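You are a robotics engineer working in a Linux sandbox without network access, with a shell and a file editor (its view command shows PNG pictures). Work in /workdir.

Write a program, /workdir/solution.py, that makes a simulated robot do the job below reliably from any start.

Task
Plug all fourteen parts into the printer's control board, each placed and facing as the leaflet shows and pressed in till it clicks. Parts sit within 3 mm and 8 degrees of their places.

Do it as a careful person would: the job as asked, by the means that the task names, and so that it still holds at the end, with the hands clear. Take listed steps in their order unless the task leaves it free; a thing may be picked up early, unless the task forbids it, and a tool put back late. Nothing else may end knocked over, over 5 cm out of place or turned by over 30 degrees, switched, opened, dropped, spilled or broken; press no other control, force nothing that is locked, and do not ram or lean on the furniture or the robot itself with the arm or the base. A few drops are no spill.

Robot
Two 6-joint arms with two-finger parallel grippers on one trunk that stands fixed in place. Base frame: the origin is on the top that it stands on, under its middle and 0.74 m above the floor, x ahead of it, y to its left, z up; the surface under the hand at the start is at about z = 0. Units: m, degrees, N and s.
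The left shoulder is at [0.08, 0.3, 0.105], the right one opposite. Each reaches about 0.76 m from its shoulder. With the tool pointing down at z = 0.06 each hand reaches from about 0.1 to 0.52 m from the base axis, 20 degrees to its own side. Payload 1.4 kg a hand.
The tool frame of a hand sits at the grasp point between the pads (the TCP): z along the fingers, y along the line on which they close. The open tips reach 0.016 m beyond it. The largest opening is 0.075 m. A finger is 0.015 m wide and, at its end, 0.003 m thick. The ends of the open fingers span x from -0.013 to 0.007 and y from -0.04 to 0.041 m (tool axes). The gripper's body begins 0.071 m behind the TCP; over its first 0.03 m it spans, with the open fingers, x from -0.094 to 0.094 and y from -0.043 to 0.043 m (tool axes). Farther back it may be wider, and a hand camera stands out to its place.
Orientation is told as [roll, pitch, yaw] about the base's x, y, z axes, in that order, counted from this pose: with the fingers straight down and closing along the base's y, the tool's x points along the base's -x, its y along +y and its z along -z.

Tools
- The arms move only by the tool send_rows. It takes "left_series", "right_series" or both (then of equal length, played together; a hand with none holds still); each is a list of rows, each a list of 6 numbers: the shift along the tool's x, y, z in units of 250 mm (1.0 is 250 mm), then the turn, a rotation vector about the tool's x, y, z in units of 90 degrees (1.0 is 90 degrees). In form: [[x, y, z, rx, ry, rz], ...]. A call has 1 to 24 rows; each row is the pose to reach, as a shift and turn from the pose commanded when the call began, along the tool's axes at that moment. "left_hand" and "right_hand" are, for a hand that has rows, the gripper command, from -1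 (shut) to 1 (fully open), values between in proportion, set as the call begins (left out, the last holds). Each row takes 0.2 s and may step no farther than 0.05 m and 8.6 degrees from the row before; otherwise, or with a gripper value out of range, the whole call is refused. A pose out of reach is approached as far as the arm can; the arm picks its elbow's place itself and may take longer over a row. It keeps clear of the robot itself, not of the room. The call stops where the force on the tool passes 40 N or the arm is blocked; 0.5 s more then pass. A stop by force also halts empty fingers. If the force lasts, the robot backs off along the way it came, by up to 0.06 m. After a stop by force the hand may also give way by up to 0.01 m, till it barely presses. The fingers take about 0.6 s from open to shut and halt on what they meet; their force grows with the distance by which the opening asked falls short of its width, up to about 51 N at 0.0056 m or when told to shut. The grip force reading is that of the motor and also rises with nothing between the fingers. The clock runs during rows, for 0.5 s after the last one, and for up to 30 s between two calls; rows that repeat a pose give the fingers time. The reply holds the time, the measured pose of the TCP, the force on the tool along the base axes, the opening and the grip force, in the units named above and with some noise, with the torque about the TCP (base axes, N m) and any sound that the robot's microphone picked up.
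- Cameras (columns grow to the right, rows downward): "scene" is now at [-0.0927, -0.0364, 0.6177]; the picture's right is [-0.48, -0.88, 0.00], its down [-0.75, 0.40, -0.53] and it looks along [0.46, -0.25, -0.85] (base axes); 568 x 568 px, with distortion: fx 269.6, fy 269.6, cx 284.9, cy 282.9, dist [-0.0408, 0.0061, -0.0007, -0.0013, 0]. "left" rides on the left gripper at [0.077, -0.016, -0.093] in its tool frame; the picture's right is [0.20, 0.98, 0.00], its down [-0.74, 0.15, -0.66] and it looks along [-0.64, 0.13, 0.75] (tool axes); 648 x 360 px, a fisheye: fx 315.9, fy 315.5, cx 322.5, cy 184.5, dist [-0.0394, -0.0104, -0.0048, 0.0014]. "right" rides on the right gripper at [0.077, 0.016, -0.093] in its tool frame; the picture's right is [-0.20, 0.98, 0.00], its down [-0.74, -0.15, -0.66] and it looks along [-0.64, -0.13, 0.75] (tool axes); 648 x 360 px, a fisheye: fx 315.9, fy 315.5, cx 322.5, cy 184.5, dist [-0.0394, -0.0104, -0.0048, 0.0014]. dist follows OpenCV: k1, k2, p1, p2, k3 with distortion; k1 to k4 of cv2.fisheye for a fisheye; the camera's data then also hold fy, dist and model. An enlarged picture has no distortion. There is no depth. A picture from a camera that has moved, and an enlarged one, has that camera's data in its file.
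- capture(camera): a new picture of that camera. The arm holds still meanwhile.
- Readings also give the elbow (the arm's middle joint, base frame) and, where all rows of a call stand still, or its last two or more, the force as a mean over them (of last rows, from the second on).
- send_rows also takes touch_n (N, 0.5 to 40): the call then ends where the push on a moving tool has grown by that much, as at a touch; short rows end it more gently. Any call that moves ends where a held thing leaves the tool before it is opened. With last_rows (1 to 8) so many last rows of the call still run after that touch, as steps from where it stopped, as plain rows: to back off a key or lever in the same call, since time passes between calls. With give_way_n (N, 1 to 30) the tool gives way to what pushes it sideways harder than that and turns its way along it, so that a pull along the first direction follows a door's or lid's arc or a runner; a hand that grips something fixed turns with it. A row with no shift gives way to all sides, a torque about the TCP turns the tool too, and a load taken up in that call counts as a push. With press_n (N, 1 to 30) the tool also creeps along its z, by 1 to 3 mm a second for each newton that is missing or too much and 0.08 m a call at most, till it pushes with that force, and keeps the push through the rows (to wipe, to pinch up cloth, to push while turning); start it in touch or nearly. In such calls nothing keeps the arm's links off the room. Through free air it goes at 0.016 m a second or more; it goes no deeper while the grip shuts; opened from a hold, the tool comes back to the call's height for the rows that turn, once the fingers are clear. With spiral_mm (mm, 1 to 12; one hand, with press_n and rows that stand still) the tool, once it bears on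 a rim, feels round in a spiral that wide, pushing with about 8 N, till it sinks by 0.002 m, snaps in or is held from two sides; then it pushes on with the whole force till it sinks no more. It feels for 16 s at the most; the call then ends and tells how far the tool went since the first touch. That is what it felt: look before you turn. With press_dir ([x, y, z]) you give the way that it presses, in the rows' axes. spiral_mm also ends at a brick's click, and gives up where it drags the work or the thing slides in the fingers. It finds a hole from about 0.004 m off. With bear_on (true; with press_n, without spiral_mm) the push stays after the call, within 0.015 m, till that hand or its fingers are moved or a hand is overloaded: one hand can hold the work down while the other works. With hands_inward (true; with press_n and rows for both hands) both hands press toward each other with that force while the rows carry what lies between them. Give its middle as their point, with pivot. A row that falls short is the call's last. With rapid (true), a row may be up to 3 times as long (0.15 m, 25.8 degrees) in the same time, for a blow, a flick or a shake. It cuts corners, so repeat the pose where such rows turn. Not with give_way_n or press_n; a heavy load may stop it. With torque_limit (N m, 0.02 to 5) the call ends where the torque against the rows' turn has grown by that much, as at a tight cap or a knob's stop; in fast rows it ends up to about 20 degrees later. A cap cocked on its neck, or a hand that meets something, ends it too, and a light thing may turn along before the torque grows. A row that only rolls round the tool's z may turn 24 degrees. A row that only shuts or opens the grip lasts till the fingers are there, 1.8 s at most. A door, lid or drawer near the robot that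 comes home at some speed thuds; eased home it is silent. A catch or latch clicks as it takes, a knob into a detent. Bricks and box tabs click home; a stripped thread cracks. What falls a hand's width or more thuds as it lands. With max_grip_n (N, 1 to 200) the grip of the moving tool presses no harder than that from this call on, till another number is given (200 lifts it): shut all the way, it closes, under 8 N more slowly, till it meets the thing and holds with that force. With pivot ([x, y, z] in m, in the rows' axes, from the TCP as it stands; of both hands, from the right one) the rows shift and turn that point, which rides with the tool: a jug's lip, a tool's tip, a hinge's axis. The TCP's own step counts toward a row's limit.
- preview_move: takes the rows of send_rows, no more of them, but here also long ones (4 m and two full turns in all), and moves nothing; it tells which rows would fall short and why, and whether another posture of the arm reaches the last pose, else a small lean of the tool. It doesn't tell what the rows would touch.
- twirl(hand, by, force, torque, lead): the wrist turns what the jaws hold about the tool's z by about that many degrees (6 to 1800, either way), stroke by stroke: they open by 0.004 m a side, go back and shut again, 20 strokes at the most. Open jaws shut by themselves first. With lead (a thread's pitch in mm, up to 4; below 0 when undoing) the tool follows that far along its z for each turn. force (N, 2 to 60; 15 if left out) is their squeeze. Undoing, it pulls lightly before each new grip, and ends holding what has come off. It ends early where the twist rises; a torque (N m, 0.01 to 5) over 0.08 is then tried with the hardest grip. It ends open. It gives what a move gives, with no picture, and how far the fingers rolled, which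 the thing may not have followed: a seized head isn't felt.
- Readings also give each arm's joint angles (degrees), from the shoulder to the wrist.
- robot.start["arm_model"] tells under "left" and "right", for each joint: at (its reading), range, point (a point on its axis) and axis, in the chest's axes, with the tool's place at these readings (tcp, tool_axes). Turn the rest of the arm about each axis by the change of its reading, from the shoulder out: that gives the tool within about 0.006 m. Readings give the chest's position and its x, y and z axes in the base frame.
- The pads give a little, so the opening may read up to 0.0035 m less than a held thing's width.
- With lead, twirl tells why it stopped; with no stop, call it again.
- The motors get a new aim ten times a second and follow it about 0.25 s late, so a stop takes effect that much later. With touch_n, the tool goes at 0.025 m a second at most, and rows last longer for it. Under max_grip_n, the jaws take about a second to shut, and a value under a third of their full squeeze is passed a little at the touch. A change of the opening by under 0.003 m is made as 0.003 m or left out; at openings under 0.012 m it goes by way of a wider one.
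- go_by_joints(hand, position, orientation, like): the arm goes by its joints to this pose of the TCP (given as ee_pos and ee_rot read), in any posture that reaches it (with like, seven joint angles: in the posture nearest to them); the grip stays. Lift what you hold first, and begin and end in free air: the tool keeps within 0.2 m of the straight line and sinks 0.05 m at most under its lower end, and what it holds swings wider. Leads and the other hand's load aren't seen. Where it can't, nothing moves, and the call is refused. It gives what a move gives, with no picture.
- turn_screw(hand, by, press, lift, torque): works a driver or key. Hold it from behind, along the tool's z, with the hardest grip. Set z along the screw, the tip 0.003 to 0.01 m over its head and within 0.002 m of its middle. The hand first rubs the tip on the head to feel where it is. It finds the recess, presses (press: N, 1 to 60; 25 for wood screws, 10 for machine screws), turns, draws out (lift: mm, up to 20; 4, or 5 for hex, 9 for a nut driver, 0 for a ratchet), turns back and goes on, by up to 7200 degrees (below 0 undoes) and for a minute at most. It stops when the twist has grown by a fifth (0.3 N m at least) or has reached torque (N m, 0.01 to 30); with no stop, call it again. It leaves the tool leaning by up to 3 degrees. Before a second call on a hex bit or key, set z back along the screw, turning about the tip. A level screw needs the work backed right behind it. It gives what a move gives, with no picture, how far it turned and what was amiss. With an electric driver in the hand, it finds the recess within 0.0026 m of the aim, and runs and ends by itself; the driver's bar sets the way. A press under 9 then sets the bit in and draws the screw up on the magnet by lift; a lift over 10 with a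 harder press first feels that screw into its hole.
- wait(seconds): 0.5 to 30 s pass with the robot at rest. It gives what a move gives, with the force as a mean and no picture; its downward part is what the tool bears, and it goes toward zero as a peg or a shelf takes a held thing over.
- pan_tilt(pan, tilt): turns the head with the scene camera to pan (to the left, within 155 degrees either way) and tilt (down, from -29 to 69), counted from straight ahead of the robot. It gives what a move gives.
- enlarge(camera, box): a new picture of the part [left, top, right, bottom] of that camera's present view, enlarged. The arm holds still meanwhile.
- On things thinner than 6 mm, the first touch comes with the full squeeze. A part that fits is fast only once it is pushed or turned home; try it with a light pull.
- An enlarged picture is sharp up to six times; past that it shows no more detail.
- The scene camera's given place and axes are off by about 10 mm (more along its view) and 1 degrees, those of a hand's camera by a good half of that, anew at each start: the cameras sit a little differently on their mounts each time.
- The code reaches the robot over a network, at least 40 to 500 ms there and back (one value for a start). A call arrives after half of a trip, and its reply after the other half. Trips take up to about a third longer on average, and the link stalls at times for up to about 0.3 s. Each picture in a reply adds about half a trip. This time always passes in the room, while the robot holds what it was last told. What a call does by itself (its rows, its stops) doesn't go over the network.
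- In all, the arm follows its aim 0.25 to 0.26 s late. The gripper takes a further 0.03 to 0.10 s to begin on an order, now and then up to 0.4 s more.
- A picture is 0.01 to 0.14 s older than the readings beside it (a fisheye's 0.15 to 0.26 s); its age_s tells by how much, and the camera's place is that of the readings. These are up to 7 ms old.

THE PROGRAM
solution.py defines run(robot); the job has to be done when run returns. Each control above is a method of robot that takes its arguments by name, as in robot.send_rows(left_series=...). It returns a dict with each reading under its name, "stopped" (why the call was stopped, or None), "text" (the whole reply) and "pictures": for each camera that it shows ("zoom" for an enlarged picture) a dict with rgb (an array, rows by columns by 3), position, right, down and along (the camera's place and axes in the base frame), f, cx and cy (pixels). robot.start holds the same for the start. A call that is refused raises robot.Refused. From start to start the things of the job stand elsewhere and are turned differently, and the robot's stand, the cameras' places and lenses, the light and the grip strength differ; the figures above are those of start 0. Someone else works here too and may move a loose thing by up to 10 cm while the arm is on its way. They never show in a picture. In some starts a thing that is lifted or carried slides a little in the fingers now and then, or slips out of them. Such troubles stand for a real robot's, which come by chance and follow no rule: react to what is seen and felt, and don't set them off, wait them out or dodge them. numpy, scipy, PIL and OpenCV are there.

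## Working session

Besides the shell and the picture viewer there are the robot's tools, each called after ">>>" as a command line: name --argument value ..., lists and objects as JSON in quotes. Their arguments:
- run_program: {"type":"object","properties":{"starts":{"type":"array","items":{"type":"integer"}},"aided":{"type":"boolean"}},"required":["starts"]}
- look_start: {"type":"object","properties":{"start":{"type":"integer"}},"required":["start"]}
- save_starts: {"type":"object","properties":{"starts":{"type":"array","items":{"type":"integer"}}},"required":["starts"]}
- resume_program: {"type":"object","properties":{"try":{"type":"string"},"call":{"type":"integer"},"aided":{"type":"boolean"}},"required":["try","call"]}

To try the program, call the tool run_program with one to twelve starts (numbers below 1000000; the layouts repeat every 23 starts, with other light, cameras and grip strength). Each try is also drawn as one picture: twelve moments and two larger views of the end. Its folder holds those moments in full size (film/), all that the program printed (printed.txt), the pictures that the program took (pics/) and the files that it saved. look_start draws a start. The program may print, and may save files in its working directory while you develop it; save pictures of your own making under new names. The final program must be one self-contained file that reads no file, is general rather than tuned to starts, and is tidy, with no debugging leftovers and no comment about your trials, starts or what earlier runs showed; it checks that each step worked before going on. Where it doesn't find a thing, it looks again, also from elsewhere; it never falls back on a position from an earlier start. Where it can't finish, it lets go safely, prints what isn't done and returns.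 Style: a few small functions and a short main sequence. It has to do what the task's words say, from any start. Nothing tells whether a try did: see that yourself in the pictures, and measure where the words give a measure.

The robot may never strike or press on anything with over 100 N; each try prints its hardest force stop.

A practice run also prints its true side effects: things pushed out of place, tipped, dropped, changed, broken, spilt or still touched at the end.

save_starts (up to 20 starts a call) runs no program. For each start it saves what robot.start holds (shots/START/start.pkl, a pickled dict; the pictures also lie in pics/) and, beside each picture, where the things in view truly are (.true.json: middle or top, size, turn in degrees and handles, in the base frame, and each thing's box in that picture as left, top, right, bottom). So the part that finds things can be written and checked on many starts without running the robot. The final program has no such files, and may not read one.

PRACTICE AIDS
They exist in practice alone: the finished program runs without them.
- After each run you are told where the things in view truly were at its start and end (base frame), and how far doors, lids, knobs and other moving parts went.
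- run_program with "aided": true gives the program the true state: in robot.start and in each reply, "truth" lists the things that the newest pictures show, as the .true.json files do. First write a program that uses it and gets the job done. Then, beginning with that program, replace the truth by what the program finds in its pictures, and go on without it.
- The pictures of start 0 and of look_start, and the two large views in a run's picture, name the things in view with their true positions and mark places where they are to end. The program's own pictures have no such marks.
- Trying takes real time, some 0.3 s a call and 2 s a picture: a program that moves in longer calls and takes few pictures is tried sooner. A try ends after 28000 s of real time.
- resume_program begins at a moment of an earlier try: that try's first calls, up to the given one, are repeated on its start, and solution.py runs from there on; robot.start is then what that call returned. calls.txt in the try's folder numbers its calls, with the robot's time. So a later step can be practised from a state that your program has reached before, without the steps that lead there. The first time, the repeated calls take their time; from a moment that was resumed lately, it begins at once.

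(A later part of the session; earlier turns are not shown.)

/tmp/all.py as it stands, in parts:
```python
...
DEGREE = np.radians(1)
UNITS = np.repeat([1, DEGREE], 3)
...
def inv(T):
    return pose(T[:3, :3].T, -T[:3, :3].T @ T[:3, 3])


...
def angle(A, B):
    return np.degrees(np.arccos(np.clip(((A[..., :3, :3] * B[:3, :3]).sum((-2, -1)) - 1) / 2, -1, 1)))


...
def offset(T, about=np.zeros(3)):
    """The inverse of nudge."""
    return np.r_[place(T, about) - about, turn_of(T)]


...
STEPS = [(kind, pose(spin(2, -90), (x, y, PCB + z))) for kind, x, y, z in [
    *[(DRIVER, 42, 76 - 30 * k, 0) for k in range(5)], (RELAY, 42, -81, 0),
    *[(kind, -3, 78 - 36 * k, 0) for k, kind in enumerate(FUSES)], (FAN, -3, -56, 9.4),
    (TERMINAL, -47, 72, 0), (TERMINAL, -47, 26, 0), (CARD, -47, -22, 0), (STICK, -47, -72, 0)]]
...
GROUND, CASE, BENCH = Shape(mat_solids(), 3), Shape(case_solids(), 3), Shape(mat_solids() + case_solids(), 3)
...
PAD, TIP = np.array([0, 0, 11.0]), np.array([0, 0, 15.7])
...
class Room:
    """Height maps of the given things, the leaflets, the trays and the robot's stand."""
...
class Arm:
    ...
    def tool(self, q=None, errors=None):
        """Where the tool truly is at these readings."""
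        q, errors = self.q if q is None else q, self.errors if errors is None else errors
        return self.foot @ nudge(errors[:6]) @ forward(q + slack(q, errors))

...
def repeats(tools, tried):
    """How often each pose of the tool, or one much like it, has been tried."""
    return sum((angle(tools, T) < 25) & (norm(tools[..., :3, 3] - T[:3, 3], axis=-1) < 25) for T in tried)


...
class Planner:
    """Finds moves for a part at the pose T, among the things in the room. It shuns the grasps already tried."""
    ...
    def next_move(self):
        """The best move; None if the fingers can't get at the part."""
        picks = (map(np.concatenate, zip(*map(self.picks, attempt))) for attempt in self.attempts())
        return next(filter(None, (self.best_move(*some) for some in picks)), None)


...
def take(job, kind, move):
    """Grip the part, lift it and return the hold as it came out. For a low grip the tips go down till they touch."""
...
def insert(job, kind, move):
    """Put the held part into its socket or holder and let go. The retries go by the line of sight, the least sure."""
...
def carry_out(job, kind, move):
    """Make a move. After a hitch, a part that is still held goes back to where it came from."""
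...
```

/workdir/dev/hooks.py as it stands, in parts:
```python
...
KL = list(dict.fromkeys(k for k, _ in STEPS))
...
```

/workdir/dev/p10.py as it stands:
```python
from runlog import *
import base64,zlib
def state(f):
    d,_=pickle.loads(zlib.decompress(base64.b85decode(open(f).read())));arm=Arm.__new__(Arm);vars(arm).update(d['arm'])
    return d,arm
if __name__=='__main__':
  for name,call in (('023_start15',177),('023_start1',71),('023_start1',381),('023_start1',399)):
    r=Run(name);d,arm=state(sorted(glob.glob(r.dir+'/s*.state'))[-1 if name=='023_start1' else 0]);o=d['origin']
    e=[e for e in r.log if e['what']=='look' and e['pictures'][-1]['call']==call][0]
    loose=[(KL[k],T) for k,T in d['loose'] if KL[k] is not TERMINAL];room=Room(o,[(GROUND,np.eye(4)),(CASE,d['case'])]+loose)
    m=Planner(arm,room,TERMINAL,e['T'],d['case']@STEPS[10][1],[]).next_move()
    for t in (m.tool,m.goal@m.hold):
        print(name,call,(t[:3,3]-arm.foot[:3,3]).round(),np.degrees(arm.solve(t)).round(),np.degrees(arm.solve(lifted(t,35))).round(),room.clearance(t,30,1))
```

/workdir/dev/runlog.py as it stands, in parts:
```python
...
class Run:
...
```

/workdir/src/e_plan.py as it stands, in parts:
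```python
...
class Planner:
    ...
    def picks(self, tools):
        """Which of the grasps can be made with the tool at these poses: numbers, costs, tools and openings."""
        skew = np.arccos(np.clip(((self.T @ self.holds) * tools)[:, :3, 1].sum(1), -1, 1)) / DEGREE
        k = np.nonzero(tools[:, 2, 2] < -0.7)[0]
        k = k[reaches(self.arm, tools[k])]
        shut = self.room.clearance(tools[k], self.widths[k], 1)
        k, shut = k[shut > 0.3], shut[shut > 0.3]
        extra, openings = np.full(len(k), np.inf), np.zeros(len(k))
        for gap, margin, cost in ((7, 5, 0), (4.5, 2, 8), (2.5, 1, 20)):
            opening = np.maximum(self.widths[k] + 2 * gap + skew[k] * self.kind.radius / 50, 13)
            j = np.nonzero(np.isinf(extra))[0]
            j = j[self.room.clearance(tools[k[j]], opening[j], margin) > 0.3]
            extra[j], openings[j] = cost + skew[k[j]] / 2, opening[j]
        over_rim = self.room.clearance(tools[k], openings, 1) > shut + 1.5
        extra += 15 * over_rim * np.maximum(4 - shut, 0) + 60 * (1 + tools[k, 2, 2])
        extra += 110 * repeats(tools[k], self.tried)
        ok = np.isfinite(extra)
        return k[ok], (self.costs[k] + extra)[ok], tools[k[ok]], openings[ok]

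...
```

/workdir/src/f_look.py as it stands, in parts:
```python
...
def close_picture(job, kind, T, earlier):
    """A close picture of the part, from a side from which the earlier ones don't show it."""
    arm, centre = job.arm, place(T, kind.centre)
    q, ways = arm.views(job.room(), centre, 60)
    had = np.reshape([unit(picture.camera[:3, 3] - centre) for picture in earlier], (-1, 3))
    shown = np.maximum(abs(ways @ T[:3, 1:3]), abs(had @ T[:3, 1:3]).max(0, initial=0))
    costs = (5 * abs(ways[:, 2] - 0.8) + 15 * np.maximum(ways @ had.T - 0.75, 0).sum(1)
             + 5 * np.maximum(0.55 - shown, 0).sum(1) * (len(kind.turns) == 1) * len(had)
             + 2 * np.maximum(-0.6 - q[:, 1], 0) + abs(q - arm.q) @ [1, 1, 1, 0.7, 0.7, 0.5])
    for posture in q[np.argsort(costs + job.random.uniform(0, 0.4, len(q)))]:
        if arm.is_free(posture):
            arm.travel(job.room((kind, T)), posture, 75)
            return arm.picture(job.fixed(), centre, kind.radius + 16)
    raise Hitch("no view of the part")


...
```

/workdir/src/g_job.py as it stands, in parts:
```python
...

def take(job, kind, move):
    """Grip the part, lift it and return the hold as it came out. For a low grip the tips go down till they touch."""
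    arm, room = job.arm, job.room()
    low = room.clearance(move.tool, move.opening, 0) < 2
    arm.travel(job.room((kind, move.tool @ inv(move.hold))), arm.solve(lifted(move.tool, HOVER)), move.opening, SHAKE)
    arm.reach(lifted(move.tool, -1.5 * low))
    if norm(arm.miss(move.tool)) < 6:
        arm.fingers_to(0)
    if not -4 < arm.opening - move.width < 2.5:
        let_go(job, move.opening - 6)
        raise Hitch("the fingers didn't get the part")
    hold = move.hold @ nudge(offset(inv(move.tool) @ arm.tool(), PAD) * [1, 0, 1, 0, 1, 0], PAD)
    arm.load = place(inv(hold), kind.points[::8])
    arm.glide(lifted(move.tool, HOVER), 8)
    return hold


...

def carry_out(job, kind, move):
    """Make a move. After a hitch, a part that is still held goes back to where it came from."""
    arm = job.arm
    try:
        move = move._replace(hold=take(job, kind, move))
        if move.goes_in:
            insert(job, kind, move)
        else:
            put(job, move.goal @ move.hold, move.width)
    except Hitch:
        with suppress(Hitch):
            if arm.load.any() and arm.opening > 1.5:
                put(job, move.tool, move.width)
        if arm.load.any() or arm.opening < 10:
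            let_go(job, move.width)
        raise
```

```bash
cd /workdir; python3 - <<'E'
import sys;sys.path.insert(0,'/workdir/dev');from sub import *
sub(E,"""        skew = np.arccos(np.clip(((self.T @ self.holds) * tools)[:, :3, 1].sum(1), -1, 1)) / DEGREE
""","""        turns = (self.T @ self.holds)[:, :3, :3].swapaxes(1, 2) @ tools[:, :3, :3]
        skew = np.arccos(np.clip(turns[:, 1, 1], -1, 1)) / DEGREE
        crooked = angle(turns, np.eye(3)) - skew
""")
sub(E,"extra += 110 * repeats(tools[k], self.tried)","extra += 2 * crooked[k] + 110 * repeats(tools[k], self.tried)")
sub(G,"def take(job, kind, move):","def take(job, kind, T, move):")
sub(G,"job.room((kind, move.tool @ inv(move.hold)))","job.room((kind, T))")
sub(G,"offset(inv(move.tool) @ arm.tool(), PAD) * [1, 0, 1, 0, 1, 0]","offset(inv(T @ move.hold) @ arm.tool(), PAD) * [1, 0, 1, 0, 1, 0]")
sub(G,"def carry_out(job, kind, move):","def carry_out(job, kind, T, move):")
sub(G,"take(job, kind, move))","take(job, kind, T, move))")
sub(H,"    carry_out(job, kind, move)","    carry_out(job, kind, T, move)")
E
grep -n "'take'\|'carry_out'" dev/hooks.py; cd dev; cat > /tmp/l4.py <<'E'
import sys;sys.path.insert(0,'/workdir/dev')
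from p10 import *
for dname in sorted(glob.glob('/workdir/runs/03[78]_*')):
  r=Run(os.path.basename(dname));fs=sorted(glob.glob(r.dir+'/s*.state'),key=lambda f:int(f.split('/s')[-1][:-6]))
  for e in r.log:
    if e['what']=='look' and .96<e['T'][2,2]<.995:
        call=e['pictures'][-1]['call'];f=[f for f in fs if int(f.split('/s')[-1][:-6])<call][-1];d,arm=state(f);k=KL[e['kind']]
        arm.can_visit=lambda tool,*a: True
        loose=[(KL[j],T) for j,T in d['loose'] if KL[j] is not k]
        room=Room(d['origin'],[(GROUND,np.eye(4)),(CASE,d['case'])]+loose+[(KL[j],d['case']@T) for j,T in d['seated']])
        m=Planner(arm,room,k,e['T'],d['case']@STEPS[len(d['seated'])][1],[]).next_move()
        print(dname[-11:],call,k.name,e['T'][2,:3],m and (m.plugs,'xyz'[abs(m.hold[:3,1]).argmax()],round(m.opening),(offset(inv(e['T']@m.hold)@m.tool,PAD)/UNITS).round(1)),flush=True)
E
python3 /tmp/l4.py
```

```text
037_start30 892 yellow fuse [-0.21 -0.14  0.97] (True, 'x', 36, array([ 1.8,  2.7,  0.4, 12. , -7.9,  0. ]))
037_start32 942 yellow fuse [-0.01 -0.25  0.97] (True, 'y', 23, array([-0.1,  3.2,  0.4, 14.4,  0.4,  0. ]))
037_start41 532 stepper driver [-0.17 -0.    0.99] (True, 'x', 31, array([ 0.1,  3. ,  0.3,  9.6, -0.3,  0. ]))
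037_start42 497 stepper driver [ 0.22 -0.03  0.98] (True, 'x', 32, array([  0.5,  -3.9,   0.4, -12.6,  -1.7,  -0. ]))
037_start46 134 stepper driver [-0.11  0.1   0.99] (True, 'x', 30, array([-1.8,  2. ,  0.2,  6.4,  5.7,  0. ]))
037_start46 235 stepper driver [-0.11  0.11  0.99] (True, 'x', 30, array([-2. ,  2. ,  0.2,  6.5,  6.5, -0. ]))
037_start46 715 red fuse [-0.   -0.26  0.96] (True, 'y', 24, array([-0. ,  3.4,  0.4, 15.1,  0.2, -0. ]))
037_start52 896 stepper driver [-0.   -0.18  0.98] (True, 'y', 31, array([-0.1,  3.3,  0.1, 10.6,  0.2,  0. ]))
037_start52 933 stepper driver [-0.12  0.    0.99] (True, 'x', 30, array([-0. ,  2.2,  0.1,  7.2,  0. ,  0. ]))
037_start52 1215 blue fuse [0.   0.26 0.97] (True, 'y', 24, array([-0. ,  3.3,  0.4, 14.9,  0.1,  0. ]))
038_start52 873 yellow fuse [0.01 0.23 0.97] (True, 'y', 23, array([-0.1,  2.9,  0.3, 13.1,  0.3,  0. ]))
038_start60 204 stepper driver [ 0.03 -0.12  0.99] (True, 'x', 28, array([ 2.1, -0.5,  0.1, -1.6, -6.6, -0. ]))
038_start63 248 stepper driver [-0.1  -0.13  0.99] (True, 'x', 29, array([ 2.3,  1.7,  0.2,  5.5, -7.3, -0. ]))
```

```bash
cd /workdir; awk 'length>120' src/*.py; wc -l src/*.py; cat dev/build.sh; cat dev/hooks.py; ls old
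```

```text
  324 src/a_geometry.py
  257 src/b_vision.py
   66 src/c_room.py
  293 src/d_arm.py
  237 src/e_plan.py
  247 src/f_look.py
  166 src/g_job.py
   88 src/h_main.py
 1678 total
#!/bin/bash
cd /workdir; cat src/[a-y]_*.py "$@" > solution.py; python3 -m py_compile solution.py && wc -l solution.py

# ================= dev hooks
import time, pickle, re, base64, zlib, copy
np.set_printoptions(precision=1, suppress=True, linewidth=200)
DEV = dict(calls=0, t=0, n=0, log=[], t0=time.time(), job=None, file=open('trace.txt', 'a'), hitches=[], moves=0)
def say(*a): print('[%d %ds]' % (DEV['calls'], DEV['t']), *a, flush=True, file=DEV['file'])
def show6(T, about=np.zeros(3)): return offset(T, about) / UNITS
def draw(p, things, size=420, gamma=.75):
    scale = size / p.size[0]
    im = cv2.resize((255 * np.clip(p.rgb[..., ::-1] / 255, 0, 1) ** gamma).astype(np.uint8), None, fx=scale, fy=scale, interpolation=cv2.INTER_AREA)
    for shape, T in things:
        for u, v in (p.project(place(T, shape.points[outline(p, shape, T)[0]])) + .5) * scale - .5:
            cv2.circle(im, (int(u * 16), int(v * 16)), 10, (0, 0, 255) if shape not in KINDS else (0, 255, 255), -1, cv2.LINE_AA, 4)
    return im
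def keep(tag, p, things, size=420):
    im = draw(p, things, size); cv2.putText(im, f'{p.call} {tag}', (4, 16), 0, .55, (255, 255, 255), 2); cv2.imwrite(f'v{p.call:04d}_{tag.split()[0]}.jpg', im)
KL = list(dict.fromkeys(k for k, _ in STEPS))
def pack(p): return dict(call=p.call, camera=p.camera0, things=[(KL.index(s) if s in KL else {BENCH: -1, GROUND: -3, CASE: -4}.get(s, -2), T) for s, T in p.things], opening=p.opening, gains=p.gains)
class Spy:
    def __init__(s, robot): s.robot = robot; s.start = robot.start; s.Refused = robot.Refused
    def __getattr__(s, name):
        def call(**kw):
            r = getattr(s.robot, name)(**kw); DEV['calls'] += 1; DEV['t'] = r.get('time', DEV['t']); DEV['reply'] = r
            odd = [l for l in r.get('text', '').split('\n') if l and not re.match(r'(left|right|chest|head|time|stops so far)', l)]
            if name == 'send_rows' and odd: say('   text:', odd)
            if name == 'preview_move': DEV['calls'] -= 0; DEV['previews'] = DEV.get('previews', 0) + 1
            if r.get('truth') is not None: DEV['truth'] = r['truth']
            return r
        return call
def wrap(owner, name):
    def deco(f):
        old = owner[name] if isinstance(owner, dict) else getattr(owner, name)
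        new = lambda *a, **k: f(old, *a, **k)
        owner.__setitem__(name, new) if isinstance(owner, dict) else setattr(owner, name, new)
    return deco
G_ = globals()
@wrap(Hitch, '__init__')
def _(old, h, *a):
    old(h, *a); say('HITCH', *a); DEV['hitches'].append('%d:%s' % (DEV['calls'], str(a[0]).replace('the ', '')[:18]))
@wrap(Picture, '__init__')
def _(old, p, data, gains, *a):
    old(p, data, gains, *a); p.call = DEV['calls']; p.gains = gains; p.opening = 75
@wrap(Arm, 'picture')
def _(old, arm, *a):
    p = old(arm, *a); p.camera0 = p.camera; p.opening = arm.opening; DEV.setdefault('pics', []).append(p); DEV['pics'] = DEV['pics'][-4:]; return p
@wrap(Job, 'head_picture')
def _(old, job, *a):
    p = old(job, *a); p.camera0 = p.camera; DEV['job'] = job; return p
@wrap(G_, 'calibrate')
def _(old, job):
    arm = job.arm; old(job); m = np.array([show6(arm.tool(q) @ arm.lens() @ s, BENCH.centre) for q, s, _ in arm.sightings])
    say('calibrated', arm.side, len(m), len(arm.tips), 'rms', np.sqrt((m ** 2).mean(0)).round(2).tolist(), 'origin', job.origin, 'mount', arm.errors[18:] / UNITS)
@wrap(G_, 'touch_down')
def _(old, job):
    arm = job.arm; e = arm.errors; old(job); m = np.array([show6(arm.tool(q) @ arm.lens() @ s, BENCH.centre) for q, s, _ in arm.sightings])
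    say('touched', [np.array([place(arm.tool(np.array(h[:6]), x), TIP)[2] - h[9] for x in (e, arm.errors)]) for h in arm.heights], 'rms', np.sqrt((m ** 2).mean(0)).round(2).tolist(), 'mount', arm.errors[18:] / UNITS)
@wrap(G_, 'fit')
def _(old, pictures, shape, *a):
    r = old(pictures, shape, *a); DEV['fits'] = DEV.get('fits', [])[-8:] + [(shape, *r)]; return r
@wrap(G_, 'find_case')
def _(old, job, wide, tiles):
    old(job, wide, tiles); say('case', show6(job.case)[[0, 1, 5]], 'head', show6(DEV['fits'][-3][1]), 'matches', [round(float(f[3]), 2) for f in DEV['fits'][-3:]])
@wrap(G_, 'gather')
def _(old, job, pictures, regions, kinds):
    t = time.time(); parts = old(job, pictures, regions, kinds)
    say('gather %.0fs' % (time.time() - t), ' '.join(f'{k.name.split()[0][:4]}{place(T, k.centre)[:2].round().astype(int).tolist()}'.replace(' ', '') for k, T in parts))
    for p in pictures: keep('survey', p, [(CASE, job.case)] + parts, 568); p.camera0 = p.camera
    DEV['log'].append(dict(what='gather', pictures=[pack(p) for p in pictures], origin=job.origin, parts=[(KL.index(k), T) for k, T in parts]))
    return parts
@wrap(G_, 'best_poses')
def _(old, pictures, kind, poses):
    DEV['best'] = old(pictures, kind, poses); return DEV['best']
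@wrap(G_, 'rate_flips')
def _(old, *a):
    r = old(*a); DEV['flips'] = DEV.get('flips', 0) + r; return r
@wrap(G_, 'look')
def _(old, job, kind, guess):
    DEV['best'] = None; DEV['pics'] = []; DEV['flips'] = np.zeros(4); T = None
    try: T = old(job, kind, guess); return T
    finally:
        if DEV['best']:
            o, a, B = DEV['best'][0]; T = B if T is None else T; c = place(T, kind.centre); f = np.sort(DEV['flips'])
            say('look', kind.name, 'odds', round(o), 'per %.1f' % (o / (a + 1)), 'at', c, 'moved', c - place(guess, kind.centre), 'up', T[2, :3].round(2).tolist(), 'turned %.0f' % angle(T, guess), 'rested', c - place(B, kind.centre), *(['lead %.0f in %d' % (f[-1] - f[-2], len(DEV['pics']))] if f.any() else []))
            for p in DEV['pics']: keep('look ' + kind.name, p, [(kind, T)], 320)
            DEV['log'].append(dict(what='look', pictures=[pack(p) for p in DEV['pics']], kind=KL.index(kind), guess=guess, T=T))
def lean_of(X): return round(np.degrees(np.arccos(min(1, -X[2, 2]))))
@wrap(Planner, 'next_move')
def _(old, P):
    t = time.time(); m = old(P); DEV['moves'] += 1
    if m is None: return say('plan NONE')
    say('plan %.0fs' % (time.time() - t), P.arm.side, 'PLUG' if m.plugs else 'UP' if m.goal[2, 2] > .9 else 'LAY', 'xyz'[abs(m.hold[:3, 1]).argmax()], 'lean', lean_of(m.tool), lean_of(m.goal @ m.hold), 'pad', place(m.hold, PAD), 'width %.1f open %.1f' % (m.width, m.opening), 'to', m.goal[:3, 3], 'q', np.degrees(P.arm.solve(m.tool)).round())
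    return m
@wrap(Arm, 'glide')
def _(old, arm, T, *a):
    old(arm, T, *a); DEV['miss'] = arm.miss(T); DEV['target'] = T
@wrap(Arm, 'reach')
def _(old, arm, T):
    old(arm, T); DEV['miss'] = arm.miss(T)
@wrap(Arm, 'fingers_to')
def _(old, arm, opening):
    m = DEV.get('miss'); before = arm.tool()
    try: old(arm, opening)
    except Hitch: say('   fingers stopped', round(arm.opening, 1), 'miss', m); raise
    say('   fingers', round(opening), '->', round(arm.opening, 1), 'miss', m, 'shift', place(arm.tool(), PAD) - place(before, PAD), 'F', DEV['reply'][arm.side + '_ft_force'])
@wrap(Arm, 'settle')
def _(old, arm, T, within):
    c = DEV['calls']; old(arm, T, within); say('   settled in', DEV['calls'] - c, arm.miss(T))
@wrap(Arm, 'dip')
def _(old, arm, T):
    try: old(arm, T)
    finally: say('   dip miss', arm.miss(T))
@wrap(G_, 'in_hand')
def _(old, p, tool, kind, hold):
    T = None
    try: T = old(p, tool, kind, hold); return T
    finally:
        S = tool @ inv(hold) if T is None else T; o, a = rate([p], kind, S); DEV['held'] = S
        say('   in hand', show6(inv(tool) @ S @ hold, PAD), 'odds %.0f per %.1f' % (o, o / (a + 1)))
        DEV['log'].append(dict(what='hand', pictures=[pack(p)], kind=KL.index(kind), tool=tool, hold=hold, T=S))
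@wrap(G_, 'aim')
def _(old, job, kind, move, seat):
    was = job.case if move.plugs else np.eye(4); DEV['fits'] = []
    try: return old(job, kind, move, seat)
    finally:
        fits = [f for f in DEV['fits'] if f[0] in (CASE, GROUND)]
        if fits:
            shape, seen, _, match = max(fits, key=lambda f: f[3]); p = DEV['pics'][-1]; DEV['log'][-1].update(goal=was @ seat, was=was, seen=seen)
            say('   board', show6(seen @ inv(was), (was @ seat)[:3, 3]), *['%.2f' % f[3] for f in fits], 'case', show6(job.case)[[0, 1, 5]])
            keep('hand ' + kind.name, p, [(kind, DEV['held']), (shape, seen)], 640)
@wrap(G_, 'wiggle')
def _(old, arm, tool, point, sway):
    before = arm.miss(tool)
    try: old(arm, tool, point, sway)
    finally: say('   wiggle', sway, before, '->', arm.miss(tool), 'turn', show6(arm.tool() @ inv(tool))[3:])
@wrap(Arm, 'send')
def _(old, arm, *a):
    try: old(arm, *a)
    finally:
        if DEV.get('press') is not None: DEV['zs'].append(arm.miss(DEV['press'])); DEV['Fs'].append(DEV['reply'][arm.side + '_ft_force'][2])
@wrap(G_, 'press')
def _(old, arm, tool, point):
    DEV.update(press=tool, zs=[arm.miss(tool)], Fs=[]); c = arm.clicks; r = None
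    try: r = old(arm, tool, point); return r
    finally:
        DEV['press'] = None; z = np.array(DEV['zs'])
        say('   press', 'TOP' if point is TIP else 'held', 'z', z[:, 2], 'xy', z[0, :2], z[-2, :2], 'F %.0f' % max(DEV['Fs'], default=0), 'open %.1f' % arm.opening, 'clicks', arm.clicks - c, r)
        DEV.setdefault('marks', []).append(('T' if point is TIP else '') + ('+' if arm.clicks > c else '-'))
def freeze(job):
    d = {k: v for k, v in vars(job).items() if k != 'robot'}
    for n in ('arm', 'idle'):
        a = d[n]; d[n] = {k: v for k, v in vars(a).items() if k != 'robot'}; d[n]['wide'] = {k: v for k, v in vars(a.wide).items() if k != 'rgb'}
    for n in ('loose', 'seated'): d[n] = [(KL.index(k), T) for k, T in d[n]]
    return base64.b85encode(zlib.compress(pickle.dumps((d, DEV['calls'])))).decode()
def thaw(text, robot):
    d, DEV['calls'] = pickle.loads(zlib.decompress(base64.b85decode(text))); job = Job.__new__(Job)
    for n in ('arm', 'idle'):
        a = d[n]; arm = Arm.__new__(Arm); w = Picture.__new__(Picture); vars(w).update(a['wide']); vars(arm).update(a, robot=robot, wide=w); d[n] = arm
    for n in ('loose', 'seated'): d[n] = [(KL[k], T) for k, T in d[n]]
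    vars(job).update(d, robot=robot); return job
@wrap(G_, 'install')
def _(old, job, kind, seat):
    say('=====', kind.name, len(job.seated) + 1); open(f's{DEV["calls"]}.state', 'w').write(freeze(job))
    DEV['marks'] = []; n, m = len(DEV['hitches']), DEV['moves']; r = old(job, kind, seat)
    DEV.setdefault('brief', []).append(f'{kind.name.split()[0][:4]}{DEV["moves"] - m}' + ''.join(DEV['marks']) + ('' if r else ' FAILED') + ('(' + ';'.join(DEV['hitches'][n:][:4]) + ')' if DEV['hitches'][n:] else ''))
    pickle.dump(DEV['log'], open('log.pkl', 'wb')); return r
def dump(): pickle.dump(DEV['log'], open('log.pkl', 'wb')); print(' '.join(DEV.get('brief', [])), '| sim %.0f real %.0f s' % (DEV['t'], time.time() - DEV['t0']))
@wrap(G_, 'run')
def _(old, robot):
    try: old(Spy(robot))
    finally: dump()

@wrap(G_, 'work_on')
def _(old, job, kind, seat):
    if DEV['t'] > 6000 or sum("can't get" in h for h in DEV['hitches']) > 8: return False
    return old(job, kind, seat)
@wrap(G_, 'find')
def _(old, job, *a):
    return None if sum("can't get" in h for h in DEV['hitches']) > 8 else old(job, *a)
@wrap(G_, 'shove')
def _(old, job, kind, T, tool, way):
    say('shove', kind.name, place(T, kind.centre), 'by', way[:3, 3], 'q', np.degrees(job.arm.solve(tool)).round()); DEV['marks'].append('S'); old(job, kind, T, tool, way); say('   shoved, miss', DEV['miss'])
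@wrap(G_, 'shows')
def _(old, job, kind, T):
    DEV['pics'] = []; DEV['flips'] = np.zeros(4); r = old(job, kind, T); say('shows', kind.name, r, DEV['flips'].round())
    for p in DEV['pics']: keep('shows ' + kind.name, p, [(kind, T)], 320)
    return r
@wrap(Arm, 'last_bar')
def _(old, arm, *q):
    r = old(arm, *q); text = DEV['reply']['text']
    if 'fall short' in text and DEV['calls'] > DEV.get('quiet', 0): say('   not free' if r else '   short', np.degrees(arm.q).round(), np.degrees(np.vstack(q)[-1]).round(), re.sub(r'\(1 is at the shoulder\)|the |would ', '', text[27:200])[:130])
    if 'fall short' in text: DEV['quiet'] = DEV['calls'] + 1
    return r
@wrap(Arm, 'travel')
def _(old, arm, room, goal, *a):
    start = arm.q; DEV['ways'] = []
    try:
        old(arm, room, goal, *a)
        if len(DEV['ways']) > 1: say('   travel twice', np.degrees(start).round(), 'to', np.degrees(goal).round(), 'by', DEV['ways'][1])
    except Hitch: say('   travel', np.degrees(start).round(), 'to', np.degrees(goal).round(), 'got', np.degrees(arm.q).round()); raise
@wrap(Arm, 'way')
def _(old, arm, *a):
    DEV.setdefault('ways', []).append(np.degrees(arm.q).round()); return old(arm, *a)
src_v016
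src_v019
src_v021
src_v022
src_v025
src_v029
src_v030
src_v032
src_v037
src_v038
```

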